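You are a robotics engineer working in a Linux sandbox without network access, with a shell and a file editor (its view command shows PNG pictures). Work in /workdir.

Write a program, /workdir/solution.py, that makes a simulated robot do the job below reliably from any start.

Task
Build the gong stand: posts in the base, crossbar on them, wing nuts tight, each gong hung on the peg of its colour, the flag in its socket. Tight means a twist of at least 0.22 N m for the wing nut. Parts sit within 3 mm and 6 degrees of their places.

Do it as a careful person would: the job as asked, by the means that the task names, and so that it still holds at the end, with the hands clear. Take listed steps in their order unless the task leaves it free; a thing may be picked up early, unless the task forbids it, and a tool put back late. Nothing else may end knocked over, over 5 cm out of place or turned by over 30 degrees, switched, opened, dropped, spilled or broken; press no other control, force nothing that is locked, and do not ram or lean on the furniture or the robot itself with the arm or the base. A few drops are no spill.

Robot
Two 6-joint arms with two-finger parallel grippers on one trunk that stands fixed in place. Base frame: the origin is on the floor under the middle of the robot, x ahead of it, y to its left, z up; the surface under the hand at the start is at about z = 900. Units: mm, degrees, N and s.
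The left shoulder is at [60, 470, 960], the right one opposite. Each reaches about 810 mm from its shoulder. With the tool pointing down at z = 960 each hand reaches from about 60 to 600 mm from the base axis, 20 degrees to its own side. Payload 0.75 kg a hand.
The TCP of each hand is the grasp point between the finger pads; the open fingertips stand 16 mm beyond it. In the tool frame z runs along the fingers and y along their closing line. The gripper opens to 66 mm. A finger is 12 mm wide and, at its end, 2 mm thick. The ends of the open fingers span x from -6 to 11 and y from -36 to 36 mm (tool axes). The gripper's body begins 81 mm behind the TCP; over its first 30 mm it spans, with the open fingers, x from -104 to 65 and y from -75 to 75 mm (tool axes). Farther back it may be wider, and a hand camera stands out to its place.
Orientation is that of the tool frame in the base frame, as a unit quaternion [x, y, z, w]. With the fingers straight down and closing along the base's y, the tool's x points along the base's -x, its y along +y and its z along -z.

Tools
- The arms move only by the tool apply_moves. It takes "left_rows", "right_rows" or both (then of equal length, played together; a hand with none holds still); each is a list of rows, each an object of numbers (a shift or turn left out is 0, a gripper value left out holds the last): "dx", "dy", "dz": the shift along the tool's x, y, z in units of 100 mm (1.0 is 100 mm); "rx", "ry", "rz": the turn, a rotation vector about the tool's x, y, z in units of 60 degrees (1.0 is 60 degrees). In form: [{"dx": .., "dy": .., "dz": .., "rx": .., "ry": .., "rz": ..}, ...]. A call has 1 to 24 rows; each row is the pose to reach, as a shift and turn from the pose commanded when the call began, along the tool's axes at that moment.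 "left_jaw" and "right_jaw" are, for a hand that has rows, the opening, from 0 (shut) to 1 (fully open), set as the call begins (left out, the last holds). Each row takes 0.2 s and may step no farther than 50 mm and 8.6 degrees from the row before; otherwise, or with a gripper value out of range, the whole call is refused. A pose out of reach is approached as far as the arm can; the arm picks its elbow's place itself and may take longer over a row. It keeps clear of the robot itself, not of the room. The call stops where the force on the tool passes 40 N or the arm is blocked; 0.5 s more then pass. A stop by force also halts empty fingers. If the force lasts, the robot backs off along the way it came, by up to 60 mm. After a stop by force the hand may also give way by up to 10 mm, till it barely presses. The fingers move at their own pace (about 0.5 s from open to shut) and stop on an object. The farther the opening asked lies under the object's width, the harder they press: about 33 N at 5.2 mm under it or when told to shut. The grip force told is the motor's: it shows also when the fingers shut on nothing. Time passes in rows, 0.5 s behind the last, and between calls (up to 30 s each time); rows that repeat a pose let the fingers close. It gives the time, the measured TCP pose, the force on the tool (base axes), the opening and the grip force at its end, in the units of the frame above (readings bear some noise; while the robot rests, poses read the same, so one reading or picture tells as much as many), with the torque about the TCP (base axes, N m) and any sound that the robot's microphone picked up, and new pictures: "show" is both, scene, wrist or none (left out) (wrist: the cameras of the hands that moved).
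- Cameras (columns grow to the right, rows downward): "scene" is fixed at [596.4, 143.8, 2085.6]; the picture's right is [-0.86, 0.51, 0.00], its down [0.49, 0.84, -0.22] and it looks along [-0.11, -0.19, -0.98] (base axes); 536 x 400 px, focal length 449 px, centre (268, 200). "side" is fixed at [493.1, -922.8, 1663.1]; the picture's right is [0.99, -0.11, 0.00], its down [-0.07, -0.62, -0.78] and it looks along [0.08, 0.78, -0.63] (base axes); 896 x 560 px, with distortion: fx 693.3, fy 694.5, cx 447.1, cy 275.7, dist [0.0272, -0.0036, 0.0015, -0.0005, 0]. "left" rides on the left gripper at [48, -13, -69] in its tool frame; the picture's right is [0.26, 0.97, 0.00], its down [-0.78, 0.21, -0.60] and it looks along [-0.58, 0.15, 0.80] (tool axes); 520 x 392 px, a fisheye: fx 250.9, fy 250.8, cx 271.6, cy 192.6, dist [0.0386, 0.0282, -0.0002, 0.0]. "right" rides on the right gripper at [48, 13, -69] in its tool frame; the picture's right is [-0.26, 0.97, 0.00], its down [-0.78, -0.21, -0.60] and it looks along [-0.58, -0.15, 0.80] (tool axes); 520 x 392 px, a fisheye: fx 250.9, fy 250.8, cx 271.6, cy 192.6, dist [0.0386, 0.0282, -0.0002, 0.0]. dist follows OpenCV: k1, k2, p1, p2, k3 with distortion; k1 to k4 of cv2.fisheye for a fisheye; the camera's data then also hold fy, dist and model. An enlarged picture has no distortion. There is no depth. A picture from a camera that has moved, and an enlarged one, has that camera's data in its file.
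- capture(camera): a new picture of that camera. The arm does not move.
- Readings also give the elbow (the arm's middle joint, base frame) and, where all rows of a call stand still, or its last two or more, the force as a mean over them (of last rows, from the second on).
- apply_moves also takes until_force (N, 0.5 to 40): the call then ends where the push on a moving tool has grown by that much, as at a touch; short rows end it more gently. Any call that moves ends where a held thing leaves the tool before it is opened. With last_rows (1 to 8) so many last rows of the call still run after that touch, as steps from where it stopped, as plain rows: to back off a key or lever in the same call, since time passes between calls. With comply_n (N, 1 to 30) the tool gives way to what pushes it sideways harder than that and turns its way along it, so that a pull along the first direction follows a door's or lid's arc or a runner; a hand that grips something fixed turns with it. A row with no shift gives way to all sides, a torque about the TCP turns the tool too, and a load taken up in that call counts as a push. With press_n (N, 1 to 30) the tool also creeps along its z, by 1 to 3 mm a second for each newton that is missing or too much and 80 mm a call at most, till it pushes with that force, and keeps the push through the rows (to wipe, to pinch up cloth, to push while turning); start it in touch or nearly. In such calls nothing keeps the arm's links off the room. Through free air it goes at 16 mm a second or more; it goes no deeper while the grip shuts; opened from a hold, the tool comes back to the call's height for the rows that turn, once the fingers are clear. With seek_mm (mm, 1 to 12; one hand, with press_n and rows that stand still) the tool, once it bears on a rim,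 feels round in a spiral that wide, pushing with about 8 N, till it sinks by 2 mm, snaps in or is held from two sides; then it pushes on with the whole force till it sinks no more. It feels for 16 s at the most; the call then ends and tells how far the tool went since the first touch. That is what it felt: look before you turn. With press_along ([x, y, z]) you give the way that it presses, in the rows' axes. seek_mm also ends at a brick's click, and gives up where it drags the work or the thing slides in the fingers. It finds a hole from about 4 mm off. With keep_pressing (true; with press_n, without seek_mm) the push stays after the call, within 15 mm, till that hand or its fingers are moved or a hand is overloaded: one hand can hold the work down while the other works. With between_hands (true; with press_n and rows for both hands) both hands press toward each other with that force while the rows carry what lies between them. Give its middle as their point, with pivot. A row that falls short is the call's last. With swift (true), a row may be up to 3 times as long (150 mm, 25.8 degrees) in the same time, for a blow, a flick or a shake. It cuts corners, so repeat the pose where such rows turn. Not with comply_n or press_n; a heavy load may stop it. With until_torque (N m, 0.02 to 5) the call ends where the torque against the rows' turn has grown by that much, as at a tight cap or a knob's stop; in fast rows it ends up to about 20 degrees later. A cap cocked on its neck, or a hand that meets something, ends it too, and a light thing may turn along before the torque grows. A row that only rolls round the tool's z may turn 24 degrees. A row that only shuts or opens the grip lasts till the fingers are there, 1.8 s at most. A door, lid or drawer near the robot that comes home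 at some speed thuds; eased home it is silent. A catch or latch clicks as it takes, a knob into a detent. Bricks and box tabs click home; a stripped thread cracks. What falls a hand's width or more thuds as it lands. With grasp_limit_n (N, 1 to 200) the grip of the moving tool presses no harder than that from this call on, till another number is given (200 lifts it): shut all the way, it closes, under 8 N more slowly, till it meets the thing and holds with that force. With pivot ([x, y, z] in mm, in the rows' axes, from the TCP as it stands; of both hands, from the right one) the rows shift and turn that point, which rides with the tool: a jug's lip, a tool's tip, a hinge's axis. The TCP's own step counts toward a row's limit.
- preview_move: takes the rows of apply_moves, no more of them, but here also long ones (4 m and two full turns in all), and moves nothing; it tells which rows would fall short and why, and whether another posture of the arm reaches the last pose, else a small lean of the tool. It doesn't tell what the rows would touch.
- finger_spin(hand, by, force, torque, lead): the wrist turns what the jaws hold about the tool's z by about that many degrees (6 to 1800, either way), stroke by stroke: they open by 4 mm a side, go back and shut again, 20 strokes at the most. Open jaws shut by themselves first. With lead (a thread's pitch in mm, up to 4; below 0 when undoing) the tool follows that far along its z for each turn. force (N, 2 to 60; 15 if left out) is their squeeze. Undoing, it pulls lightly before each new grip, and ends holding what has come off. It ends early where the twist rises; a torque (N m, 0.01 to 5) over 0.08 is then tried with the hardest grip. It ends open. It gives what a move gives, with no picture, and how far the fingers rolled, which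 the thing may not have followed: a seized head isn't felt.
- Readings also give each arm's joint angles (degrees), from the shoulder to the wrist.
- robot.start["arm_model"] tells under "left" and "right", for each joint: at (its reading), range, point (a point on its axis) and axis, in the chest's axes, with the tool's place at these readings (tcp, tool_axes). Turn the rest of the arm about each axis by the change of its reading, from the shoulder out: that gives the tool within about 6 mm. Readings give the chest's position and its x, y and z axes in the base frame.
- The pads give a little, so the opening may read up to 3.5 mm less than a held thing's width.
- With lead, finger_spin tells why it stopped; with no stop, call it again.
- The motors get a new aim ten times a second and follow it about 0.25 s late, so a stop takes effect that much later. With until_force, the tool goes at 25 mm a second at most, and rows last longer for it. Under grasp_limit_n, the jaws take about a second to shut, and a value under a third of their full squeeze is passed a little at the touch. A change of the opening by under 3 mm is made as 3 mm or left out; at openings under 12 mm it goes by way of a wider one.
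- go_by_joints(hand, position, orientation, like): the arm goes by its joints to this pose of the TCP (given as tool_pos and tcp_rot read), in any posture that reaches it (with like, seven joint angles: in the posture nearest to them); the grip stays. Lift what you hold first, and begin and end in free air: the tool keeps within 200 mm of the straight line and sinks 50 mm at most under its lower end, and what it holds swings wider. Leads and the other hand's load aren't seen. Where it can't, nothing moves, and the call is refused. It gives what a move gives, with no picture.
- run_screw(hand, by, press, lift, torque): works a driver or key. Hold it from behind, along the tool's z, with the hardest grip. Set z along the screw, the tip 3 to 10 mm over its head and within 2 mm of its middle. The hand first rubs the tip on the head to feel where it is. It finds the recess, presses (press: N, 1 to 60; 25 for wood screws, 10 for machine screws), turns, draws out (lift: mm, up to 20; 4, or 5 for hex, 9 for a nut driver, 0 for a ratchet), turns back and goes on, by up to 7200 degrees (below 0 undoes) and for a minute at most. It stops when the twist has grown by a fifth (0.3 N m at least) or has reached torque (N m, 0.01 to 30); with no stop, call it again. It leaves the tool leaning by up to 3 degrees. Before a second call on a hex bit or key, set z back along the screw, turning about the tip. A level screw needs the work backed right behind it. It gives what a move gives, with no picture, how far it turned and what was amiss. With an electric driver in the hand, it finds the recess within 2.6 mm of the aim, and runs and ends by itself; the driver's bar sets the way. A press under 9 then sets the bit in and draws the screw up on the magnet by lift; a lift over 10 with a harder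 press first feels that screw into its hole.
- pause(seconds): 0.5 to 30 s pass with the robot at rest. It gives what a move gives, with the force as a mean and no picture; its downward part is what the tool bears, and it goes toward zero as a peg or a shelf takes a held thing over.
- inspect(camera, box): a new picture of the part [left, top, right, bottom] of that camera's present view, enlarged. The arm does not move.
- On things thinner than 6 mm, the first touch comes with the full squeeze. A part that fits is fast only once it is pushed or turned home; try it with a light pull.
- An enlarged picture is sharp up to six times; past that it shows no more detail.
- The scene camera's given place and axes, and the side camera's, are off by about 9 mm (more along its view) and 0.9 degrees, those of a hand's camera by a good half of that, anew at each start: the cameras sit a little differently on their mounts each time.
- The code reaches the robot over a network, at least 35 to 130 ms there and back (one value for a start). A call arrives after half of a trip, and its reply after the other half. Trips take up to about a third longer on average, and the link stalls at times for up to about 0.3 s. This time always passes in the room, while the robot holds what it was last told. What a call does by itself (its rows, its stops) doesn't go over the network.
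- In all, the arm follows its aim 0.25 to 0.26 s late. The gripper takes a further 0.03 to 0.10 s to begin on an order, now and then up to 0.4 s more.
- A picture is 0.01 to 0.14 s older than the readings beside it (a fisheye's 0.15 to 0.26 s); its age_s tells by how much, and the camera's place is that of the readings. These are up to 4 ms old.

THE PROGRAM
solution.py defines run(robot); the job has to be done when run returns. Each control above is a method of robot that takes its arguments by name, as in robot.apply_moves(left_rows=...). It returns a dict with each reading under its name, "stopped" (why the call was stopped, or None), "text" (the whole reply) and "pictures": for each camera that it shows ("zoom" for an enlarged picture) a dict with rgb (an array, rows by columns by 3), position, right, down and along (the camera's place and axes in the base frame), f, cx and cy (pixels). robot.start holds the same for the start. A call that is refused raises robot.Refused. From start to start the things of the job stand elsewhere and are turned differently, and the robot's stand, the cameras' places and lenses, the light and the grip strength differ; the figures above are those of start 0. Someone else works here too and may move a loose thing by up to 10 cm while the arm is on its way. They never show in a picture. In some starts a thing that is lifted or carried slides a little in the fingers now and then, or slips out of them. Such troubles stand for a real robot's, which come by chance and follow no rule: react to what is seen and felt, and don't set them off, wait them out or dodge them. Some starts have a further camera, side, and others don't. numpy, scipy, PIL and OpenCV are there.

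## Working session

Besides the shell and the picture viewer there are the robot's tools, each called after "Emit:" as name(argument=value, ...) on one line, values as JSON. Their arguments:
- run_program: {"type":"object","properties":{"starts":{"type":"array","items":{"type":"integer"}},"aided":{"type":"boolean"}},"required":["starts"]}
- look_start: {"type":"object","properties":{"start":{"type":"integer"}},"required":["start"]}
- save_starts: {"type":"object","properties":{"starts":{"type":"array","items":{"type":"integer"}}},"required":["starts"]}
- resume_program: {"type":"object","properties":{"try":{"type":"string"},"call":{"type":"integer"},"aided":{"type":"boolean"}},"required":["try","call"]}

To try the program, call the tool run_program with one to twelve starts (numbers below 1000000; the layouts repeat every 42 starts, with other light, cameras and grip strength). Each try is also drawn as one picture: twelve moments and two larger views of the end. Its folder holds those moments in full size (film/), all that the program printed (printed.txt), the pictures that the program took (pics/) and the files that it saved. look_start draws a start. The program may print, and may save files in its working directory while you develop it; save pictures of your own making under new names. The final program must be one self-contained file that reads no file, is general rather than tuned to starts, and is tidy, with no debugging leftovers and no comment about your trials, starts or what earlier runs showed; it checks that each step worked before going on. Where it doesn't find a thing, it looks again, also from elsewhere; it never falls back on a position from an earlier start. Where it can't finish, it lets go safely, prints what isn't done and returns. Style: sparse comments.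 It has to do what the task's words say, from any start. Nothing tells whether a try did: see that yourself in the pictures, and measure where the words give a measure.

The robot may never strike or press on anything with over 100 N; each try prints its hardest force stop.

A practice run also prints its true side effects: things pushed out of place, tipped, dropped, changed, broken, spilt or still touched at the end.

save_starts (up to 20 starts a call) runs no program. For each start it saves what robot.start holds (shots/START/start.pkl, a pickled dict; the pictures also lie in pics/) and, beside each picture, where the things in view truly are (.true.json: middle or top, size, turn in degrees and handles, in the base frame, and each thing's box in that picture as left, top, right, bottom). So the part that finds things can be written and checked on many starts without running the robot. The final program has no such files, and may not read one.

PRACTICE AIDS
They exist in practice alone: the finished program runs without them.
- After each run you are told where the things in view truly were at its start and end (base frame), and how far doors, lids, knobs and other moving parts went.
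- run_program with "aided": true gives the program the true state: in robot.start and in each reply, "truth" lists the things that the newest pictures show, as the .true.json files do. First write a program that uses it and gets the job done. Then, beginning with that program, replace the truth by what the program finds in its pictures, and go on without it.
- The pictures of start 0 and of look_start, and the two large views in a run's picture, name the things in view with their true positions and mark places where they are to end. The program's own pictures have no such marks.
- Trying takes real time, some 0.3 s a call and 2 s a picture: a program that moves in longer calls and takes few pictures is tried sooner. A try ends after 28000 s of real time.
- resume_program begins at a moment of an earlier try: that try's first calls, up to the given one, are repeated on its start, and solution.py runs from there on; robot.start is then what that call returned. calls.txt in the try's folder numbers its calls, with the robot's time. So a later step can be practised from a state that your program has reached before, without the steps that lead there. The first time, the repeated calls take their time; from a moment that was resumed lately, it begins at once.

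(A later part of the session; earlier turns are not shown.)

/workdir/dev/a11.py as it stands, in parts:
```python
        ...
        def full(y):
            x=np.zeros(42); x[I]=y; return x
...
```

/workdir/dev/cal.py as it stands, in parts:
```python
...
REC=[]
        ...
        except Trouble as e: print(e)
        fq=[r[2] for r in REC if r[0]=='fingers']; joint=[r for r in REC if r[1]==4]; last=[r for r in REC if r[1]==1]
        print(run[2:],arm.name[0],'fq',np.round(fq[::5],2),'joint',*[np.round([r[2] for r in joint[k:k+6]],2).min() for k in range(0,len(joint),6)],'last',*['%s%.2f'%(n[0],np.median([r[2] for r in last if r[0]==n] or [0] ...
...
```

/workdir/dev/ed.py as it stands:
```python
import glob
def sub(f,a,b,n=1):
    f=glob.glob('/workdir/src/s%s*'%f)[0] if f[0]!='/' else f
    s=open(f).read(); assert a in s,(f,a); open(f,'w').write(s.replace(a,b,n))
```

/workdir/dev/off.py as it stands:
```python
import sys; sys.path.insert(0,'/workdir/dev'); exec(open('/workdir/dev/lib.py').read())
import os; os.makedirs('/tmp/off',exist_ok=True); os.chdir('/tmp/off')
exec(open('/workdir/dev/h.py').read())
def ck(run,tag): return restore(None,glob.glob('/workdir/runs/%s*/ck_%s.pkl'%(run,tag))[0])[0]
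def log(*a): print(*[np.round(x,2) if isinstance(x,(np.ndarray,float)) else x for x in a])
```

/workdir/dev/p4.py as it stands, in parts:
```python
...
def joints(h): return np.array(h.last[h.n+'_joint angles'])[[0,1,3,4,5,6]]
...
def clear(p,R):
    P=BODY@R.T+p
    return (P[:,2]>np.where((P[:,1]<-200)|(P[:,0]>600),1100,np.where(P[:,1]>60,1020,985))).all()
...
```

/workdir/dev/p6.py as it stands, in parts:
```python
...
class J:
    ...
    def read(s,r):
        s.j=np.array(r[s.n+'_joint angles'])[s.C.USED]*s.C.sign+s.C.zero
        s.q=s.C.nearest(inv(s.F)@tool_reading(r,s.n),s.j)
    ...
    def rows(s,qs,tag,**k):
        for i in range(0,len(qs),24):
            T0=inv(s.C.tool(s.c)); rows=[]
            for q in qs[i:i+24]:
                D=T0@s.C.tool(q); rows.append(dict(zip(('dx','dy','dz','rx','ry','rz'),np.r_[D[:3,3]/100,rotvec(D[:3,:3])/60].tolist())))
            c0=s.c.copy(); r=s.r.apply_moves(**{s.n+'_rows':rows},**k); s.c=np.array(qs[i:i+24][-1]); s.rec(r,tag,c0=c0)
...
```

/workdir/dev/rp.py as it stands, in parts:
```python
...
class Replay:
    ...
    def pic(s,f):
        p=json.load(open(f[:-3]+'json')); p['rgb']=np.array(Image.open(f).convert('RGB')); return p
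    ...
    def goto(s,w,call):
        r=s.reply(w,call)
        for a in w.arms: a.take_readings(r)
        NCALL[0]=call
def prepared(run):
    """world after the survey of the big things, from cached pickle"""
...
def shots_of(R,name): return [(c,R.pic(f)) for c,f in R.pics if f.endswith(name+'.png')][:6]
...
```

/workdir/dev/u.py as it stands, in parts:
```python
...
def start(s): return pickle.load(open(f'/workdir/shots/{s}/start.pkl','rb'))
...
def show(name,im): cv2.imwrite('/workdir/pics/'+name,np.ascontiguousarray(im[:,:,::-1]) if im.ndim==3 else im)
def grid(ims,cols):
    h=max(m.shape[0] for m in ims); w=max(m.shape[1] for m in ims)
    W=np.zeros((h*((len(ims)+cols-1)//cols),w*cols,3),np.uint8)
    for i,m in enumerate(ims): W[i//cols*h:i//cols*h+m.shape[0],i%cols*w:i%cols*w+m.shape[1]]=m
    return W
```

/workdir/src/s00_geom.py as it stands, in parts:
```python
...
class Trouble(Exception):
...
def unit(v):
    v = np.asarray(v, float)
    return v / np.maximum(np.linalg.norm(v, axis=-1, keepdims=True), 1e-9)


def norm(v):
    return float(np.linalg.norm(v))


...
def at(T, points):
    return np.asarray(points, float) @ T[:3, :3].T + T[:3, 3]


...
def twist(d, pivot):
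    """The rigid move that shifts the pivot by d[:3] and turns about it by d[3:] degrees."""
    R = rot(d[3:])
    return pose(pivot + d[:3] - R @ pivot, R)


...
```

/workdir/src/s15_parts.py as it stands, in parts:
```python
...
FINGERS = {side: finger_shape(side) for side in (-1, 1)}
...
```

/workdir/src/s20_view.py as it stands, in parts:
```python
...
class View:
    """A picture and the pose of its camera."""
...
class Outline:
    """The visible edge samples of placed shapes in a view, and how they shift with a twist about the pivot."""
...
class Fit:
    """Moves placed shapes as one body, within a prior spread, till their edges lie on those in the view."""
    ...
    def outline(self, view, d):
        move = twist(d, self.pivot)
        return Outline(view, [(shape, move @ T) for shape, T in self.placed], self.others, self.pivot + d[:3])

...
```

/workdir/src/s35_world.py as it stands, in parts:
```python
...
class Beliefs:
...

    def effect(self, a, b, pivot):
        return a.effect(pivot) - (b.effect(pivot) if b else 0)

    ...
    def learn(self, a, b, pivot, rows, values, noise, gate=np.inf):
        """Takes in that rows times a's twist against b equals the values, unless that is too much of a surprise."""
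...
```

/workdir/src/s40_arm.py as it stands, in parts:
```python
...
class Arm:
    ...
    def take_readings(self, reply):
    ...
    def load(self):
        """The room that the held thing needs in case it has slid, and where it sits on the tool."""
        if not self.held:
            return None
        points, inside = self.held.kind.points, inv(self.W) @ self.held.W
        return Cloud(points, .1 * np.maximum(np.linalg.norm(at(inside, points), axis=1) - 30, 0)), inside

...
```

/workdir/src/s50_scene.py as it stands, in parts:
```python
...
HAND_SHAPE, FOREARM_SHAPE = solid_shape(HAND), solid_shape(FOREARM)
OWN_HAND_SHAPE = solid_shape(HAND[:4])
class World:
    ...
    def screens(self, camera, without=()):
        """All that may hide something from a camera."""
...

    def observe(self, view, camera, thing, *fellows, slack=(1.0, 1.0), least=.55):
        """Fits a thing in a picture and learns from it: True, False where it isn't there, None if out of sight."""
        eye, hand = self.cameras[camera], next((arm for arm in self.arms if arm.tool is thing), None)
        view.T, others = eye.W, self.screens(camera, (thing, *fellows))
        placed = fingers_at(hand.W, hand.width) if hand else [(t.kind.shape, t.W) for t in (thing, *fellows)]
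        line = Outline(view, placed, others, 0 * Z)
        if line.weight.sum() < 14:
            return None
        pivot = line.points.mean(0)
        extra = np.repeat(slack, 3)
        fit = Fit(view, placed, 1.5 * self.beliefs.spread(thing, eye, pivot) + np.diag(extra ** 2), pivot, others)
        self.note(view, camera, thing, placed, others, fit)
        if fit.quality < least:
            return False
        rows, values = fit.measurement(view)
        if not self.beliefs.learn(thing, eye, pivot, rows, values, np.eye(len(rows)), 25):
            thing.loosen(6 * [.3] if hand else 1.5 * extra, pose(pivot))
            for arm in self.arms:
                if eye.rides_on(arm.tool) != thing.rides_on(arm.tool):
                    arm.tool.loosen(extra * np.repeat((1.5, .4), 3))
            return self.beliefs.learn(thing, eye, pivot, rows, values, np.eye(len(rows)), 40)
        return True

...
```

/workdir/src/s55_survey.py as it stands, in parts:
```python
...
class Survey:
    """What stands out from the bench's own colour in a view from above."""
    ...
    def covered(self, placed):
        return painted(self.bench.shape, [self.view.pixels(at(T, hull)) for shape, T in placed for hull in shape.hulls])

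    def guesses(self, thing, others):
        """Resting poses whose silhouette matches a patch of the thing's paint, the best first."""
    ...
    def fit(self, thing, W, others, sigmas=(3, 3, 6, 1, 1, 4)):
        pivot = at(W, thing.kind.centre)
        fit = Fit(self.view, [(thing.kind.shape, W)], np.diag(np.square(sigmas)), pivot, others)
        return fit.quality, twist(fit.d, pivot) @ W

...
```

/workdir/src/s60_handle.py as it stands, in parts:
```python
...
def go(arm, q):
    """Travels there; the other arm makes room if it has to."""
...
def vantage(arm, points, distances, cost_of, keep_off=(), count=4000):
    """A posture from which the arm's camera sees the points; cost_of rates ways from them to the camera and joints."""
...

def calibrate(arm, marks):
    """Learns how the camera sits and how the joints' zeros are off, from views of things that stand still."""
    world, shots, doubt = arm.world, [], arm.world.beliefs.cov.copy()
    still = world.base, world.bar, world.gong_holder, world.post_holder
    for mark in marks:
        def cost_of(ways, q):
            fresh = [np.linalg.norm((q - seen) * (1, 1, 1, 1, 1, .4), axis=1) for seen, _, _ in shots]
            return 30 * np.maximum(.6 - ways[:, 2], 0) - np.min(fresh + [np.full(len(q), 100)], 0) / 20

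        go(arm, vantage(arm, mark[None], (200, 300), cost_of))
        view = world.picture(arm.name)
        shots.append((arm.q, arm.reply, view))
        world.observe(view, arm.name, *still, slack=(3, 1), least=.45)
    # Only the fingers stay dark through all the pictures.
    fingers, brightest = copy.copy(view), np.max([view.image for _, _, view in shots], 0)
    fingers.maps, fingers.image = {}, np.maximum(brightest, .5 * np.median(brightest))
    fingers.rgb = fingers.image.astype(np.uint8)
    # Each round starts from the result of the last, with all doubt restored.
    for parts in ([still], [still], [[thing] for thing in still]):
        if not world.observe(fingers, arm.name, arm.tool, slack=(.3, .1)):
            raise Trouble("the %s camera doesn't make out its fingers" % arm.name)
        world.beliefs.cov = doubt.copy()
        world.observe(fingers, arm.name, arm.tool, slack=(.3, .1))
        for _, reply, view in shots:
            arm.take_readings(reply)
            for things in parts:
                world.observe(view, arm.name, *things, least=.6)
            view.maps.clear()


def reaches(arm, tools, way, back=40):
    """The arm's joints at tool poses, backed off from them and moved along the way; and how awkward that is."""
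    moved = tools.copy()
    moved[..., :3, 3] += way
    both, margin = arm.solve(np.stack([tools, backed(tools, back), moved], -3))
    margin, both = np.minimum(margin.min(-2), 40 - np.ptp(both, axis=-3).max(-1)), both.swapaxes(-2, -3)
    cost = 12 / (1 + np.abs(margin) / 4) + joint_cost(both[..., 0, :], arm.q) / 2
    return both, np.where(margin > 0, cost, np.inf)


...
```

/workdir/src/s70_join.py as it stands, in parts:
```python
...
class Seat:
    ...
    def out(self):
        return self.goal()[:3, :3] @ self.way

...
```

View /workdir/pics/m.png

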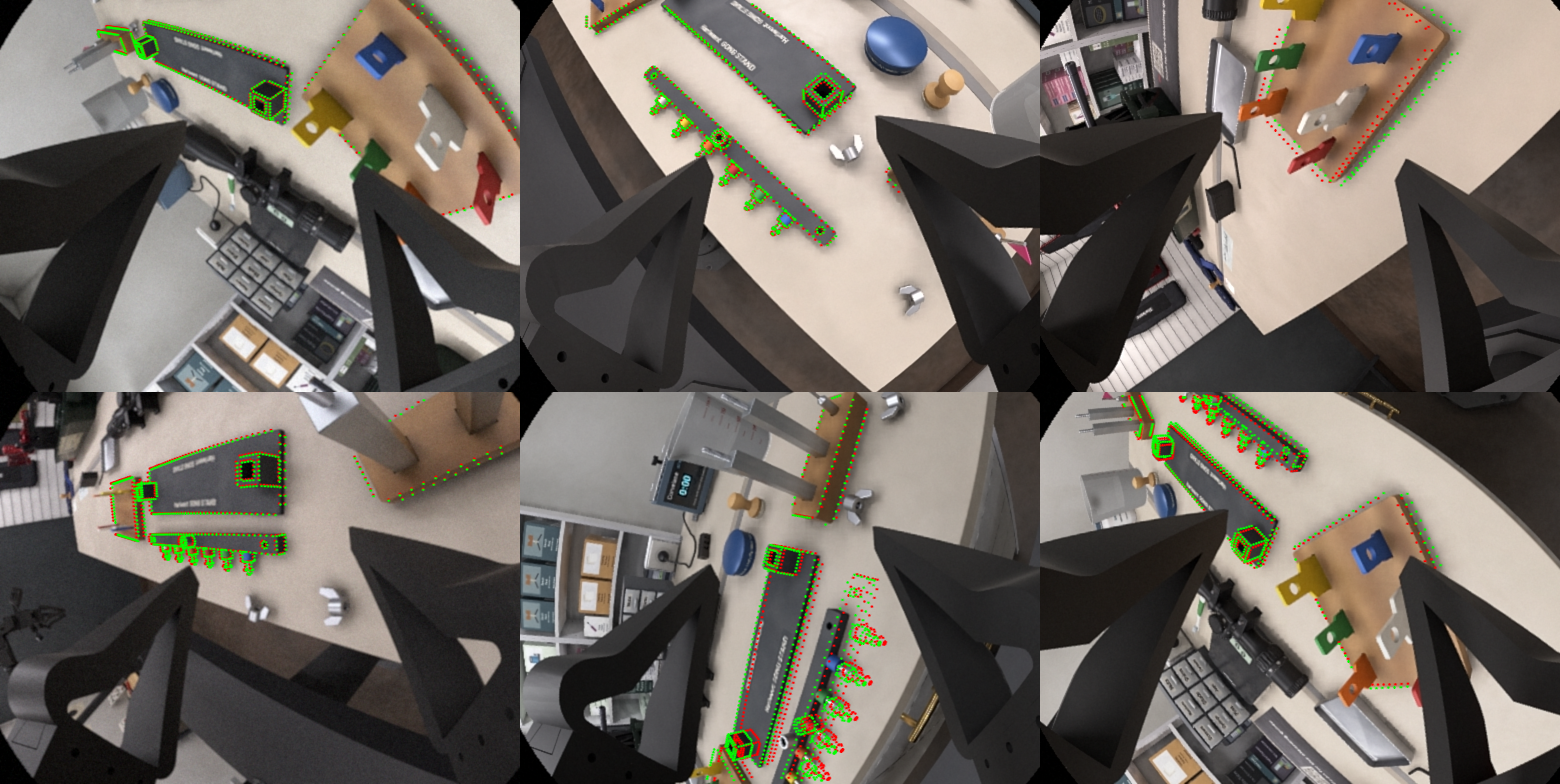

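```bash
cd /workdir/dev; export OMP_NUM_THREADS=1 OPENBLAS_NUM_THREADS=1; cat > /tmp/e.py <<'EOF'
from ed import sub
s=open('/workdir/src/s60_handle.py').read()
a=s.index("        world.observe(view, arm.name, *still, slack=(3, 1), least=.45)"); b=s.index("def reaches(")
s=s[:a]+'''        world.observe(view, arm.name, *still, slack=(3, 1), least=.45)
        for thing in still:
            world.observe(view, arm.name, thing, least=.65)
    # Only the fingers stay dark through all the pictures.
    fingers, brightest = copy.copy(view), np.max([view.image for _, _, view in shots], 0)
    fingers.maps, fingers.image = {}, np.maximum(brightest, .5 * np.median(brightest))
    fingers.rgb = fingers.image.astype(np.uint8)
    if not world.observe(fingers, arm.name, arm.tool, slack=(3, .1)):
        raise Trouble("the %s camera doesn't make out its fingers" % arm.name)
    # Each round starts from the result of the last, with all doubt restored.
    for slack in (4, 2):
        world.beliefs.cov = doubt.copy()
        world.observe(fingers, arm.name, arm.tool, slack=(.3, .1))
        for _, reply, view in shots:
            arm.take_readings(reply)
            for thing in still:
                world.observe(view, arm.name, thing, slack=(slack, 1), least=.65, widen=0)
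            view.maps.clear()


'''+s[b:]
open('/workdir/src/s60_handle.py','w').write(s)
sub('50','slack=(1.0, 1.0), least=.55):','slack=(1.0, 1.0), least=.55, widen=1.5):')
sub('50','1.5 * self.beliefs.spread','widen * self.beliefs.spread')
sub('50','''        if not self.beliefs.learn(thing, eye, pivot, rows, values, np.eye(len(rows)), 25):''','''        noise = np.eye(len(rows)) + bool(fellows) * (rows * extra ** 2) @ rows.T
        if not self.beliefs.learn(thing, eye, pivot, rows, values, noise, 25):''')
sub('50','rows, values, np.eye(len(rows)), 40)','rows, values, noise, 40)')
EOF
PYTHONPATH=. python3 /tmp/e.py
python3 - <<'EOF'
s=open('/workdir/dev/cal.py').read()
a=s.index("        fq=[r[2]"); 
s=s[:a]+'''        k=max(i for i,r in enumerate(REC) if r[0]=='fingers'); last=REC[k+1:]; joint=[r for r in REC if r[1]==4]
        print(run[2:],arm.name[0],'joint %.2f'%min(r[2] for r in joint),'last',*['%s%.2f/%.1f'%(n[0],np.median([r[2] for r in last if r[0]==n] or [0]),max([norm(r[3][:3]) for r in last if r[0]==n and r[2]>.65] or [0])) for n in('base','crossbar','gong holder','post holder')],'bad',sum(r[2]<.65 for r in last),'/',len(last),'off',arm.joints.offset.round(1),flush=True)
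'''
open('/workdir/dev/cal.py','w').write(s)
EOF
cat > cal.sh <<'EOF'
(python3 cal.py 027_start3 028_start3 028_start5 027_start5 028_start6 027_start6 028_start13 > /tmp/c1.txt 2>&1 &  python3 cal.py 027_start4 027_start7 027_start10 027_start11 028_start0 028_start1 028_start2 028_start14 > /tmp/c2.txt 2>&1; wait); cat /tmp/c1.txt /tmp/c2.txt
EOF
bash cal.sh
```

```text
7_start3 l joint 0.52 last b0.87/3.6 c0.74/1.0 g0.92/1.5 p0.90/1.0 bad 0 / 19 off [-1.  -0.  -0.1  4.9  0.5  0.3]
7_start3 r joint 0.76 last b0.86/5.8 c0.75/4.1 g0.36/0.0 p0.90/5.2 bad 4 / 17 off [ 1.3  0.4  1.5 -3.7 -0.2  0.9]
8_start3 l joint 0.79 last b0.88/3.0 c0.77/1.0 g0.94/2.0 p0.88/0.5 bad 0 / 17 off [-0.9  0.5 -0.1  4.8  0.3  0.4]
8_start3 r joint 0.65 last b0.87/3.2 c0.77/1.4 g0.95/1.5 p0.93/1.3 bad 0 / 19 off [ 1.2  0.1  0.5 -4.  -0.5  0.7]
8_start5 l joint 0.54 last b0.86/2.6 c0.76/1.6 g0.91/4.9 p0.81/1.3 bad 0 / 20 off [-0.5  0.5 -0.3 -0.4 -0.3 -0.4]
8_start5 r joint 0.76 last b0.89/2.4 c0.77/1.5 g0.92/1.9 p0.92/0.7 bad 0 / 18 off [-0.1 -0.3 -0.3 -1.4  0.7 -2.1]
7_start5 l joint 0.79 last b0.85/2.9 c0.74/0.8 g0.91/2.0 p0.82/0.7 bad 0 / 17 off [ 0.1  0.3 -0.2 -0.4 -0.2  0.3]
7_start5 r joint 0.76 last b0.89/4.6 c0.82/2.3 g0.94/1.1 p0.94/1.3 bad 0 / 18 off [ 0.2 -0.2 -0.2 -1.4  0.7 -2. ]
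8_start6 l joint 0.80 last b0.88/2.2 c0.82/1.9 g0.95/0.9 p0.92/0.6 bad 0 / 20 off [ 0.1 -0.2 -0.1 -0.2  0.8  3.1]
8_start6 r joint 0.78 last b0.88/3.0 c0.79/2.1 g0.95/1.1 p0.89/1.8 bad 1 / 19 off [ 0.7 -0.3 -0.3 -2.  -1.6 -1.5]
7_start6 l joint 0.80 last b0.90/5.3 c0.83/1.9 g0.91/2.0 p0.92/0.3 bad 0 / 20 off [ 0.1  0.1 -0.4 -0.2  0.9  3.5]
7_start6 r joint 0.79 last b0.91/3.0 c0.83/1.4 g0.96/1.1 p0.94/2.0 bad 0 / 18 off [ 0.5  0.3 -0.3 -1.6 -1.5 -1.8]
8_start13 l joint 0.74 last b0.77/2.3 c0.78/0.7 g0.92/1.8 p0.83/0.9 bad 0 / 20 off [ 0.3  1.   0.2 -3.8 -0.7  0.8]
8_start13 r joint 0.76 last b0.84/3.6 c0.82/1.3 g0.94/1.0 p0.88/1.7 bad 0 / 18 off [-1.  -0.3 -0.1  2.3 -0.5 -0.1]
7_start4 l joint 0.74 last b0.83/3.5 c0.76/2.0 g0.86/3.2 p0.78/0.5 bad 0 / 15 off [ 0.1  0.4 -0.2 -0.  -1.2  0.9]
7_start4 r joint 0.77 last b0.91/4.4 c0.80/1.3 g0.94/0.9 p0.94/1.6 bad 0 / 20 off [-0.3  0.2  0.1  1.5 -1.4  0.4]
7_start7 l joint 0.57 last b0.87/9.6 c0.76/1.6 g0.93/3.8 p0.83/0.9 bad 0 / 18 off [-0.6 -0.7 -0.3  2.   2.8 -2.7]
7_start7 r joint 0.69 last b0.52/2.0 c0.39/1.0 g0.83/2.3 p0.61/1.5 bad 13 / 21 off [ 0.   0.8 -1.2 -1.2  3.2 -4.1]
7_start10 l joint 0.76 last b0.85/4.9 c0.75/1.0 g0.85/1.3 p0.00/0.0 bad 0 / 18 off [-0.7  0.2 -0.1  2.4 -0.1 -0.7]
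7_start10 r joint 0.59 last b0.88/4.0 c0.75/2.0 g0.92/0.9 p0.89/1.2 bad 2 / 21 off [-0.3  0.2 -0.5 -0.4  2.2  0.3]
7_start11 l joint 0.50 last b0.82/3.3 c0.79/1.8 g0.90/2.1 p0.78/0.8 bad 0 / 16 off [ 0.3  0.4 -0.5 -2.8 -0.3  0.5]
7_start11 r joint 0.74 last b0.88/6.7 c0.85/2.3 g0.95/0.8 p0.90/1.5 bad 0 / 20 off [-0.4  0.5  0.2  1.6 -1.5  1.4]
8_start0 l joint 0.78 last b0.90/3.1 c0.79/1.3 g0.93/1.6 p0.90/0.4 bad 0 / 18 off [ 0.6 -0.   0.  -2.8  2.3 -0.4]
8_start0 r joint 0.75 last b0.91/2.5 c0.84/0.9 g0.97/0.5 p0.93/2.0 bad 0 / 19 off [ 0.1  0.2 -0.4 -0.  -1.   3.6]
8_start1 l joint 0.55 last b0.86/3.0 c0.80/1.2 g0.90/1.4 p0.92/0.5 bad 0 / 19 off [ 0.8  0.4  0.  -3.   1.5 -1.7]
8_start1 r joint 0.78 last b0.84/3.0 c0.77/1.2 g0.96/1.1 p0.93/1.9 bad 1 / 16 off [-0.2 -0.4 -0.2  2.2  1.5 -0.5]
8_start2 l joint 0.77 last b0.89/2.4 c0.75/1.8 g0.94/1.6 p0.87/0.7 bad 0 / 18 off [ 0.6  0.2 -0.3 -1.   1.3 -0.6]
8_start2 r joint 0.86 last b0.91/4.8 c0.82/1.7 g0.93/0.9 p0.93/0.9 bad 0 / 17 off [ 0.9 -0.5 -0.6 -2.7 -1.  -2.1]
8_start14 l joint 0.76 last b0.84/2.8 c0.82/1.1 g0.89/2.4 p0.80/1.0 bad 0 / 18 off [-0.3  1.  -0.7 -0.4  0.1 -2.9]
8_start14 r joint 0.77 last b0.89/3.9 c0.77/1.9 g0.95/0.7 p0.92/3.1 bad 0 / 16 off [ 0.3  0.4 -0.6 -1.8 -0.5 -0.8]
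```

```bash
cd /workdir/dev; export OMP_NUM_THREADS=1 OPENBLAS_NUM_THREADS=1; cat > cal2.py <<'EOF'
exec(open('/workdir/dev/rp.py').read().split("if __name__")[0])
REC=[]
def note(s,view,cam,th,pl,ot,fit):
    im=view.rgb.copy()
    for d,col in ((np.zeros(6),(255,0,0)),(fit.d,(0,255,0))):
        for p in fit.outline(view,d).uv[::2]: cv2.circle(im,tuple(int(x*16) for x in p),10,col,-1,cv2.LINE_AA,4)
    REC.append((fit.quality,fit.d,im,'\n J' if len(pl)==4 else getattr(th,'name',['\nF'])[0],fit.support))
World.note=note
def log(*a): pass
ims=[]
for spec in sys.argv[1:]:
    run,side=spec.split(':')
    R,w=prepared(run)
    for arm in w.arms:
        sh=shots_of(R,arm.name); REC.clear(); it=iter(sh)
        def picture(c):
            n,p=next(it); R.goto(w,n); return View(p,w.cameras[c].W)
        w.picture=picture; vantage=go=lambda *a:None
        calibrate(arm,[0*Z]*6)
        if arm.name[0]==side:
            print(spec,*['%s%.2f/%.0f/%d'%(r[3],r[0],norm(r[1][:3]),r[4]) for r in REC])
            ims+=[r[2] for r in REC if 'J' in r[3]]; break
show('m.png',grid(ims[:6],3))
EOF
python3 cal2.py 027_start7:r 027_start3:r
```

```text
027_start7:r 
 J0.76/37/380 b0.86/4/129 c0.70/1/177 p0.89/1/86 
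 J0.77/1/388 b0.85/1/126 c0.70/1/178 p0.90/1/88 
 J0.78/8/511 b0.82/1/227 c0.74/0/250 p0.88/0/37 
 J0.78/1/515 b0.82/0/229 c0.74/0/251 p0.88/0/38 
 J0.73/1/240 b0.78/2/107 c0.70/1/69 p0.81/1/79 
 J0.69/2/332 b0.80/1/149 c0.58/1/113 g0.89/2/39 p0.71/1/41 
F0.98/3/62 
F0.98/0/62 b0.85/3/137 c0.70/1/177 g0.80/6/23 p0.88/5/84 b0.85/3/138 c0.70/1/178 g0.84/1/24 p0.90/1/88 b0.82/4/228 c0.74/1/249 p0.89/0/37 b0.82/1/229 c0.74/0/249 p0.88/1/38 b0.79/3/108 c0.70/1/69 p0.81/1/78 b0.80/2/149 c0.61/5/119 g0.90/8/39 p0.72/1/41 
F0.98/0/62 b0.85/2/137 c0.70/1/177 g0.82/2/21 p0.90/2/88 b0.85/2/138 c0.70/1/177 g0.85/2/22 p0.90/1/88 b0.36/7/105 c0.28/2/93 p0.63/6/22 b0.29/6/83 c0.27/2/91 p0.60/6/21 b0.63/10/86 c0.49/6/49 p0.43/7/41 b0.28/4/51 c0.23/2/45 g0.43/2/18 p0.28/6/16
027_start3:r 
 J0.76/31/354 b0.87/3/172 c0.81/3/149 p0.83/3/79 
 J0.82/1/394 b0.87/2/172 c0.81/1/149 p0.82/2/80 
 J0.85/24/346 b0.92/2/158 c0.75/1/160 g0.94/0/56 
 J0.84/1/373 b0.92/1/157 c0.75/1/160 g0.94/1/57 
 J0.80/5/211 c0.76/2/122 p0.92/2/89 
 J0.81/1/521 b0.88/2/179 c0.78/1/262 p0.91/1/92 
F0.98/1/62 
F0.98/0/62 b0.87/3/172 c0.81/1/149 p0.89/2/79 b0.87/3/173 c0.81/2/149 p0.90/2/77 b0.71/10/127 c0.74/12/159 g0.94/8/58 b0.93/3/158 c0.75/1/159 g0.94/1/57 c0.75/5/121 p0.92/6/89 b0.89/4/180 c0.78/1/262 p0.92/1/93 
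F0.98/0/62 b0.86/2/171 c0.81/1/149 p0.89/2/79 b0.87/2/173 c0.81/1/148 p0.90/1/77 b0.66/6/119 c0.39/3/76 g0.37/1/22 b0.71/2/126 c0.40/3/79 g0.36/1/21 c0.72/4/115 p0.91/5/88 b0.88/4/180 c0.78/2/261 p0.92/1/92
```

```bash
cd /workdir/dev; export OMP_NUM_THREADS=1 OPENBLAS_NUM_THREADS=1; cat > /tmp/e.py <<'EOF'
from ed import sub
s=open('/workdir/src/s60_handle.py').read()
a=s.index("    # Each round starts from"); b=s.index("def reaches(")
s=s[:a]+'''    verdicts = []
    for _, reply, view in shots:
        arm.take_readings(reply)
        verdicts += [world.observe(view, arm.name, thing, least=.65) for thing in still]
        view.maps.clear()


'''+s[b:]
open('/workdir/src/s60_handle.py','w').write(s)
sub('50',', widen=1.5):','):')
sub('50','widen * self.beliefs.spread','1.5 * self.beliefs.spread')
EOF
PYTHONPATH=. python3 /tmp/e.py; bash cal.sh
```

```text
7_start3 l joint 0.52 last b0.87/3.0 c0.74/0.7 g0.92/0.9 p0.89/0.9 bad 0 / 19 off [-1.   0.1 -0.1  4.9  0.4  0.4]
7_start3 r joint 0.77 last b0.88/2.0 c0.77/1.2 g0.94/0.6 p0.90/1.1 bad 0 / 17 off [ 1.3 -0.1  0.6 -4.1 -0.6  0.3]
8_start3 l joint 0.79 last b0.88/1.4 c0.77/0.5 g0.94/0.7 p0.88/0.4 bad 0 / 17 off [-0.9  0.4 -0.1  4.8  0.3  0.4]
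8_start3 r joint 0.65 last b0.87/1.5 c0.77/0.9 g0.95/0.8 p0.92/1.2 bad 0 / 19 off [ 1.2  0.1  0.5 -3.9 -0.5  0.6]
8_start5 l joint 0.54 last b0.85/1.4 c0.75/1.0 g0.91/0.8 p0.81/0.3 bad 0 / 20 off [-0.5  0.5 -0.2 -0.3 -0.3 -0.6]
8_start5 r joint 0.76 last b0.88/1.3 c0.77/1.0 g0.92/0.8 p0.93/0.4 bad 0 / 18 off [-0.1 -0.3 -0.3 -1.4  0.7 -2.2]
7_start5 l joint 0.62 last b0.85/2.8 c0.74/0.8 g0.91/1.2 p0.82/0.6 bad 0 / 17 off [-0.1  0.1 -0.2 -0.4 -0.2  0.1]
7_start5 r joint 0.76 last b0.89/2.3 c0.82/1.8 g0.94/0.8 p0.94/0.9 bad 0 / 18 off [ 0.  -0.2 -0.2 -1.5  0.7 -2.2]
8_start6 l joint 0.80 last b0.88/1.1 c0.82/0.7 g0.95/0.5 p0.92/0.4 bad 0 / 20 off [ 0.1 -0.2 -0.  -0.2  0.8  3. ]
8_start6 r joint 0.77 last b0.88/1.5 c0.79/0.7 g0.95/0.8 p0.88/0.3 bad 0 / 18 off [ 0.8 -0.1 -0.4 -2.  -1.5 -1.5]
7_start6 l joint 0.80 last b0.90/2.8 c0.83/1.6 g0.90/1.4 p0.92/0.3 bad 0 / 20 off [ 0.2  0.  -0.3 -0.2  0.8  3.3]
7_start6 r joint 0.79 last b0.90/1.1 c0.83/0.9 g0.96/0.4 p0.95/2.1 bad 0 / 18 off [ 0.4 -0.  -0.1 -1.6 -1.5 -1.7]
8_start13 l joint 0.51 last b0.77/1.2 c0.77/0.6 g0.92/0.6 p0.83/0.5 bad 0 / 20 off [ 0.2  0.8  0.2 -3.8 -0.7  0.7]
8_start13 r joint 0.77 last b0.84/2.0 c0.82/0.7 g0.94/0.9 p0.87/0.9 bad 0 / 18 off [-0.9 -0.3 -0.1  2.3 -0.5 -0.1]
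7_start4 l joint 0.74 last b0.83/1.1 c0.76/0.6 g0.86/0.7 p0.77/0.2 bad 0 / 15 off [ 0.1  0.2 -0.2 -0.  -1.2  0.8]
7_start4 r joint 0.77 last b0.91/1.1 c0.80/0.7 g0.94/0.4 p0.94/1.0 bad 0 / 20 off [-0.3  0.2  0.1  1.5 -1.4  0.4]
7_start7 l joint 0.57 last b0.87/1.4 c0.76/1.1 g0.93/0.6 p0.82/0.7 bad 0 / 18 off [-0.6 -0.8 -0.3  2.   2.7 -2.8]
7_start7 r joint 0.69 last b0.82/1.5 c0.70/0.8 g0.81/1.4 p0.88/1.0 bad 1 / 21 off [ 0.8  0.9 -0.8 -2.9  2.  -2.2]
7_start10 l joint 0.76 last b0.85/1.5 c0.75/0.7 g0.85/0.9 p0.00/0.0 bad 0 / 18 off [-0.6  0.2 -0.1  2.4 -0.1 -0.8]
7_start10 r joint 0.59 last b0.88/3.3 c0.75/1.9 g0.93/0.8 p0.89/0.8 bad 2 / 21 off [-0.2  0.1 -0.4 -0.4  2.2  0.3]
7_start11 l joint 0.78 last b0.81/1.6 c0.79/1.5 g0.90/1.5 p0.77/0.5 bad 0 / 16 off [ 0.5  0.4 -0.5 -2.8 -0.3  0.4]
7_start11 r joint 0.74 last b0.87/2.3 c0.85/1.4 g0.95/0.6 p0.90/0.9 bad 0 / 20 off [-0.3  0.3  0.3  1.6 -1.4  1.5]
8_start0 l joint 0.79 last b0.90/1.6 c0.79/1.1 g0.93/0.8 p0.90/0.3 bad 0 / 18 off [ 0.6 -0.  -0.  -2.8  2.3 -0.4]
8_start0 r joint 0.75 last b0.91/1.3 c0.84/0.7 g0.97/0.3 p0.93/0.7 bad 0 / 19 off [ 0.1  0.2 -0.4 -0.  -1.   3.5]
8_start1 l joint 0.55 last b0.86/1.7 c0.79/0.4 g0.90/0.8 p0.92/0.1 bad 0 / 19 off [ 0.8  0.4  0.  -3.   1.5 -1.6]
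8_start1 r joint 0.78 last b0.84/1.4 c0.77/1.1 g0.96/0.6 p0.92/1.0 bad 0 / 16 off [-0.2 -0.3 -0.3  2.2  1.5 -0.4]
8_start2 l joint 0.77 last b0.88/1.6 c0.75/0.9 g0.94/0.6 p0.87/0.4 bad 0 / 18 off [ 0.5  0.2 -0.3 -1.   1.3 -0.5]
8_start2 r joint 0.86 last b0.91/1.1 c0.82/0.5 g0.92/0.6 p0.93/0.7 bad 0 / 17 off [ 0.8 -0.4 -0.6 -2.6 -1.  -2. ]
8_start14 l joint 0.76 last b0.84/1.4 c0.81/0.9 g0.89/1.1 p0.79/0.7 bad 0 / 18 off [-0.3  0.8 -0.7 -0.4  0.1 -3. ]
8_start14 r joint 0.77 last b0.89/1.9 c0.77/1.2 g0.95/0.3 p0.93/1.7 bad 0 / 16 off [ 0.3  0.2 -0.5 -1.8 -0.5 -0.6]
```

```bash
cd /workdir/dev; cat > /tmp/e.py <<'EOF'
from ed import sub
s=open('/workdir/src/s60_handle.py').read()
a=s.index("def calibrate("); b=s.index("def reaches(")
s=s[:a]+'''def calibrate(arm, marks):
    """Learns how the camera sits and how the joints' zeros are off; tells whether the pictures then agree."""
    world, shots = arm.world, []
    still = world.base, world.bar, world.gong_holder, world.post_holder
    for mark in marks:
        def cost_of(ways, q):
            fresh = [np.linalg.norm((q - seen) * (1, 1, 1, 1, 1, .4), axis=1) for seen, _, _ in shots]
            return 30 * np.maximum(.6 - ways[:, 2], 0) - np.min(fresh + [np.full(len(q), 100)], 0) / 20

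        go(arm, vantage(arm, mark[None], (200, 300) if shots else (260, 340), cost_of))
        view = world.picture(arm.name)
        shots.append((arm.q, arm.reply, view))
        world.observe(view, arm.name, *still, slack=(3, 1), least=.45)
        for thing in still:
            world.observe(view, arm.name, thing, least=.65)
    # Only the fingers stay dark through all the pictures.
    fingers, brightest = copy.copy(view), np.max([view.image for _, _, view in shots], 0)
    fingers.maps, fingers.image = {}, np.maximum(brightest, .5 * np.median(brightest))
    fingers.rgb = fingers.image.astype(np.uint8)
    if not world.observe(fingers, arm.name, arm.tool, slack=(3, .1), least=.75):
        return False
    agreeing = 0
    for _, reply, view in shots:
        arm.take_readings(reply)
        verdicts = [world.observe(view, arm.name, thing, least=.65) for thing in still]
        agreeing += verdicts.count(True) >= max(1, verdicts.count(False))
        view.maps.clear()
    return agreeing >= len(shots) - 1


'''+s[b:]
open('/workdir/src/s60_handle.py','w').write(s)
sub('35','''    def effect(self, a, b, pivot):''','''    def saved(self):
        return self.cov.copy(), [dict(vars(frame_)) for frame_ in self.frames]

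    def restore(self, saved):
        self.cov = saved[0].copy()
        for frame_, state in zip(self.frames, saved[1]):
            vars(frame_).update(state)

    def effect(self, a, b, pivot):''')
EOF
PYTHONPATH=. python3 /tmp/e.py; grep "fingers" ../runs/028_start6/log.txt | awk '{print $4,$7}' | tr '\n' ' '; echo; grep -A60 "calibrate.*right" ../runs/028_start2/log.txt | cut -c1-140 | head -30; ls ../runs/028_start2/top*jpg
```

```text
left 0.94 left 0.73 left 0.75 left 0.95 left 0.91 left 0.93 left 0.94 left 0.73 left 0.76 left 0.95 left 0.91 left 0.93 right 0.70 right 0.85 right 0.95 right 0.91 right 0.73 right 0.95 right 0.71 right 0.58 right 0.62 right 0.53 right 0.46 right 0.55 
[62 149/160] calibrate 48.5s right 
[66 166/176]   fit scene wing_nut q 0.74 sup 50 [-0.2  0.2 -0.2 -0.2  0.1  1.2] sd [2.6 2.6 1.9 1.5 1.6 2.6]
[66 166/176] locate 6.3s  wing nut 
[67 166/182]   fit scene wing_nut q 0.37 sup 20 [ 0.5  0.3  0.  -0.3 -0.2  1.7] sd [2.6 2.6 2.  1.6 1.6 2.6]
[68 166/183]   fit scene wing_nut q 0.37 sup 20 [ 0.4  0.5  0.  -0.  -0.3  0.8] sd [2.6 2.6 2.  1.6 1.6 2.6]
[69 166/184]   fit scene wing_nut q 0.36 sup 20 [ 0.   0.3 -0.   0.  -0.1  1.9] sd [2.6 2.6 1.9 1.5 1.6 2.6]
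[72 178/198]   fit right wing_nut q 0.33 sup 26 [-0.4 -0.3 -0.  -0.4  0.1  1.2] sd [2.6 2.7 2.  1.6 1.6 2.6]
[84 213/246]   fit right wing_nut q 0.36 sup 23 [-0.7 -2.6 -1.7  0.6  0.4 -2.7] sd [2.6 2.7 2.3 1.5 1.6 2.6]
[85 213/247]   fit right wing_nut q 0.41 sup 27 [-1.  -3.  -1.8  0.3 -0.3 -3.3] sd [2.6 2.7 2.2 1.5 1.6 2.6]
[89 229/266] Traceback (most recent call last):
  File "solution.py", line 2379, in run
    try: f(Counting(robot))
         ~^^^^^^^^^^^^^^^^^
  File "solution.py", line 2423, in run
    w=World(robot); get_ready(w)
                    ~~~~~~~~~^^^
  File "solution.py", line 2235, in get_ready
    locate(world, nut, survey)
    ~~~~~~^^^^^^^^^^^^^^^^^^^^
  File "solution.py", line 2403, in g
    t=time.time(); r=f(*a,**k)
                     ~^^^^^^^^
  File "solution.py", line 2195, in locate
    raise Trouble("the %s is nowhere to be seen" % thing.name)
<run_path>.Trouble: the wing nut is nowhere to be seen

../runs/028_start2/top0020.jpg
../runs/028_start2/top0071.jpg
../runs/028_start2/top0074.jpg
../runs/028_start2/top0077.jpg
../runs/028_start2/top0079.jpg
../runs/028_start2/top0081.jpg
../runs/028_start2/top0083.jpg
../runs/028_start2/top0087.jpg
../runs/028_start2/top0089.jpg
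```

```bash
cd /workdir/runs/028_start2; python3 - <<'EOF'
import cv2,numpy as np
t=cv2.imread('top0020.jpg'); t=t[600:1150,100:560]; t=cv2.resize(t,None,fx=1.45,fy=1.45)
a=[cv2.resize(cv2.imread(f),(400,400)) for f in ('f0066_scene_wing_nut.jpg','f0067_scene_wing_nut.jpg','f0072_right_wing_nut.jpg','f0084_right_wing_nut.jpg')]
g=np.vstack([np.hstack(a[:2]),np.hstack(a[2:])]); t=cv2.resize(t,(t.shape[1],800))
cv2.imwrite('/tmp/m.jpg',np.hstack([t,g]))
EOF
cat /workdir/shots/2/pics/*scene.true.json | python3 -c "
import json,sys
for t in json.load(sys.stdin)['things']:
    if 'nut' in t['name']: print(t)"
```

```text
{'name': 'wing nut', 'centre': [529.0, -397.0, 908.0], 'size': [36.0, 17.0, 23.0], 'yaw': 9.0, 'tilt': 90, 'foot_top_z': [900.0, 917.0], 'box': [361, 123, 371, 133]}
{'name': 'wing nut', 'centre': [384.0, -268.0, 908.0], 'size': [36.0, 17.0, 23.0], 'yaw': 135.0, 'tilt': 90, 'foot_top_z': [900.0, 917.0], 'box': [359, 180, 368, 191]}
```

View /tmp/m.jpg

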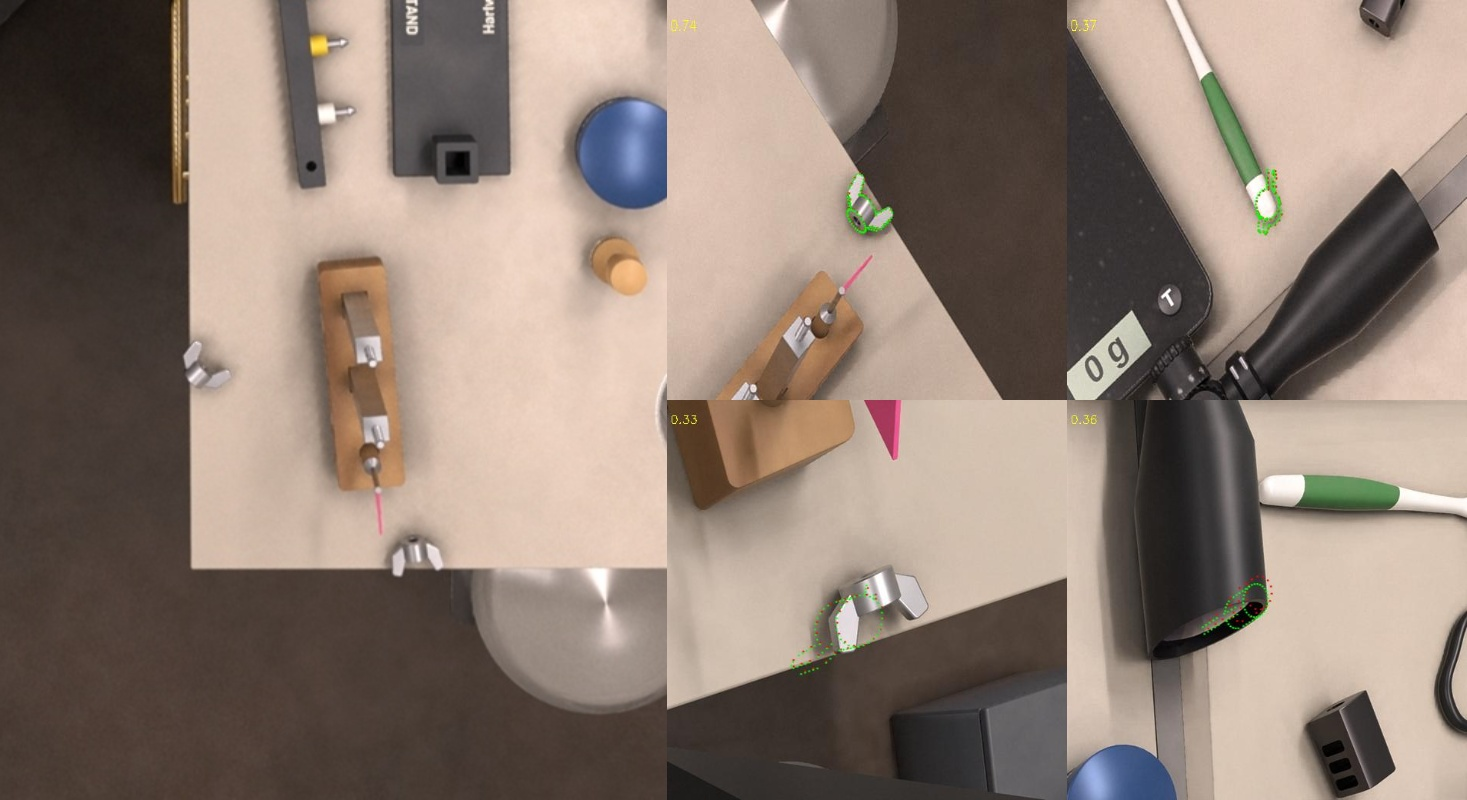

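```bash
cd /workdir/dev; export OMP_NUM_THREADS=1 OPENBLAS_NUM_THREADS=1; cat > t1.py <<'EOF'
exec(open('/workdir/dev/rp.py').read().split("if __name__")[0])
R,w=prepared('028_start2')
top_view=lambda *a:View(pickle.load(open(R.d+'/top0020.pkl','rb')))
S=Survey(w); ot=w.screens('scene')
for W in S.guesses(w.nuts[0],ot)[:12]: print(at(W,w.nuts[0].kind.centre).round(),round(S.fit(w.nuts[0],W,ot)[0],2))
like=np.clip(S.paints['odd'],0,1)*S.bench; cov=S.covered(ot)
im=np.dstack([like*255,S.bench*80,cov*200]).astype(np.uint8)
show('m.png',np.hstack([S.view.rgb,im])[::1][300:1150])
EOF
python3 t1.py
```

```text
[ 535. -379.  908.] 0.73
[ 535. -376.  911.] 0.52
[ 535. -376.  911.] 0.52
[ 535. -376.  911.] 0.52
[ 535. -376.  911.] 0.52
[ 533. -379.  908.] 0.59
[ 535. -376.  911.] 0.52
[ 535. -376.  911.] 0.52
[ 535. -376.  911.] 0.45
[ 535. -376.  911.] 0.45
[811.  68. 911.] 0.51
[811.  68. 911.] 0.52
```

View /workdir/pics/m.png

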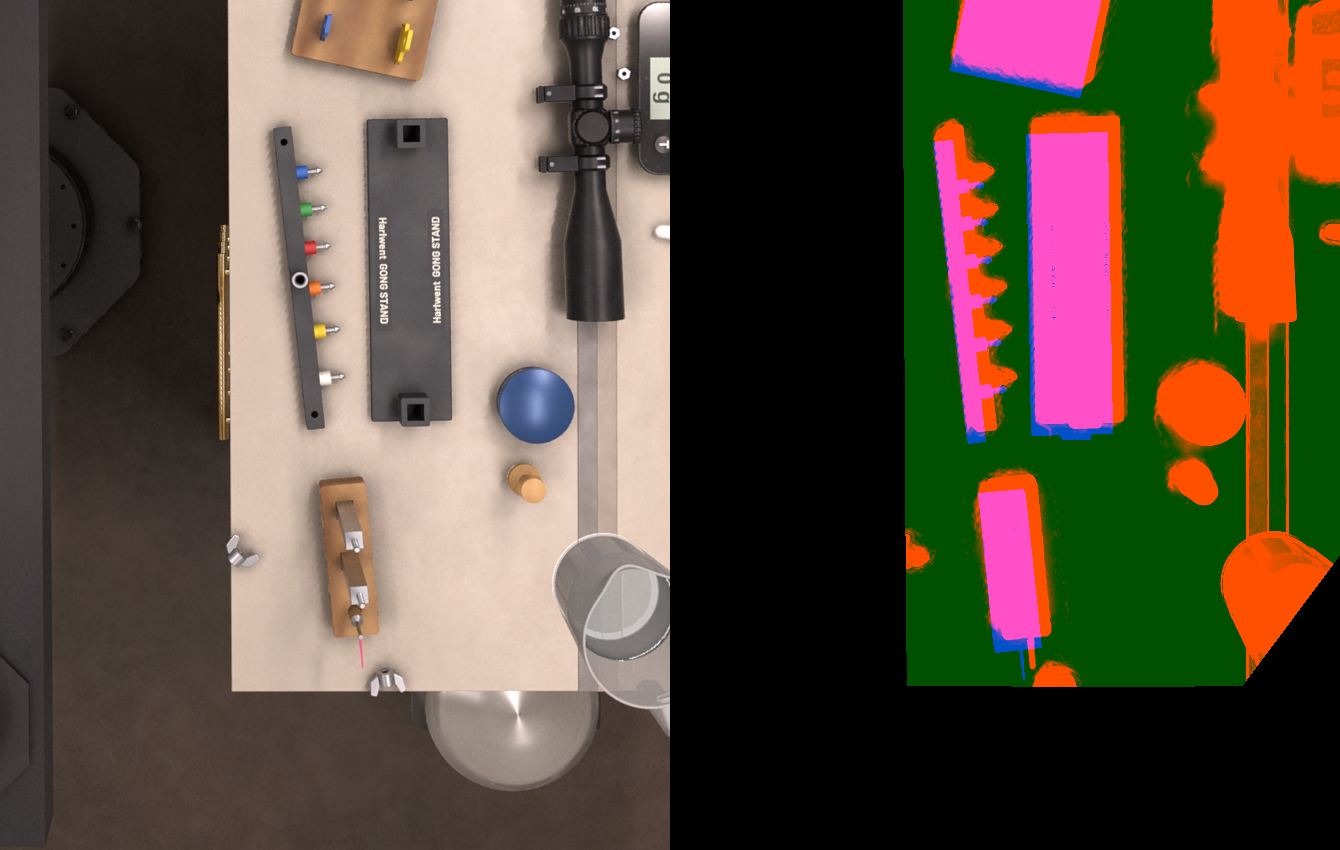

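```bash
cd /workdir/dev; export OMP_NUM_THREADS=1 OPENBLAS_NUM_THREADS=1; cat > roc.py <<'EOF'
# right vs wrong fits on recorded pictures
exec(open('/workdir/dev/rp.py').read().split("if __name__")[0])
def records(run):
    R=Replay(run); f=open(R.d+'/fits.pkl','rb'); P=dict(R.pics); out=[]
    while True:
        try: r=pickle.load(f)
        except EOFError: return R,out
        r['file']=P.get(r['call']); out.append(r)
class Rb: start=start(0)
W0=World(Rb); SH={i:t.kind.shape for i,t in enumerate(W0.things)}; SH.update({'f1':FINGERS[1],'f-1':FINGERS[-1],'h':HAND_SHAPE,'a':FOREARM_SHAPE,'o':OWN_HAND_SHAPE})
def load(R,r):
    p=R.pic(r['file'])
    if int(p['rgb'].sum())!=r['sum']: return None
    return View(p,r['T']),[(SH[i],T) for i,T in r['placed']],[(SH[i],T) for i,T in r['others']]
if __name__=='__main__':
    rng=np.random.default_rng(0); D=collections.defaultdict(lambda:([],[],[],[]))
    for run in sys.argv[1:]:
        R,recs=records(run)
        for r in [r for r in recs if r['call']>70 and r['file'] and len(r['placed'])==1][::3]:
            L=load(R,r)
            if not L: continue
            v,pl,ot=L; key=r['name'].split('_')[-1]+('/s' if r['camera']=='scene' else '')
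            f=Fit(v,pl,r['cov'],r['pivot'],ot); D[key][0].append(f.quality); D[key][2].append(norm((f.d-r['d'])[:3]))
            for k in range(2):
                way=unit(np.cross(v.T[:3,2],rng.normal(size=3)))*rng.uniform(15,35); M=twist(np.r_[way,rng.normal(size=3)*(25 if k else 8)],r['pivot'])
                p2=[(s,M@T) for s,T in pl]
                if Outline(v,p2,ot,0*Z).weight.sum()<14: continue
                D[key][1+2*k].append(Fit(v,p2,r['cov']+k*np.diag([9,9,9,16,16,16.]),r['pivot']+way,ot).quality)
    for k,(p,n,d,n2) in sorted(D.items()):
        print('%-12s n%3d pos'%(k,len(p)),np.percentile(p,[0,3,10,50]).round(2),'neg',np.percentile(n or [0],[50,90,97,100]).round(2),'wide neg',np.percentile(n2 or [0],[50,90,97,100]).round(2),'dd %.1f'%np.percentile(d,95))
EOF
time python3 roc.py 028_start0 028_start1 028_start14 028_start13
```

```text
base         n 30 pos [0.61 0.61 0.63 0.73] neg [0.11 0.25 0.26 0.3 ] wide neg [0.16 0.32 0.44 0.52] dd 0.6
base/s       n  1 pos [0.83 0.83 0.83 0.83] neg [0.2 0.2 0.2 0.2] wide neg [0.26 0.26 0.26 0.26] dd 0.0
crossbar     n100 pos [0.56 0.62 0.64 0.71] neg [0.22 0.36 0.38 0.46] wide neg [0.22 0.33 0.43 0.5 ] dd 0.6
crossbar/s   n  8 pos [0.7  0.73 0.8  0.85] neg [0.13 0.3  0.32 0.32] wide neg [0.21 0.33 0.38 0.4 ] dd 0.0
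flag         n 10 pos [0.61 0.63 0.7  0.82] neg [0.11 0.3  0.36 0.39] wide neg [0.24 0.41 0.49 0.52] dd 1.5
gong         n 55 pos [0.65 0.72 0.77 0.86] neg [0.25 0.39 0.45 0.46] wide neg [0.24 0.39 0.6  0.66] dd 0.1
nut          n 65 pos [0.23 0.42 0.69 0.77] neg [0.25 0.4  0.43 0.46] wide neg [0.29 0.4  0.47 0.58] dd 0.6
nut/s        n  2 pos [0.22 0.23 0.27 0.44] neg [0.07 0.12 0.13 0.13] wide neg [0.34 0.38 0.39 0.39] dd 3.5
post         n100 pos [0.6  0.64 0.7  0.8 ] neg [0.24 0.41 0.47 0.67] wide neg [0.25 0.44 0.56 0.74] dd 0.8
post/s       n  7 pos [0.75 0.75 0.75 0.81] neg [0.2 0.3 0.3 0.3] wide neg [0.18 0.41 0.44 0.45] dd 0.0
real	2m40.615s
user	2m33.154s
sys	0m4.476s
```

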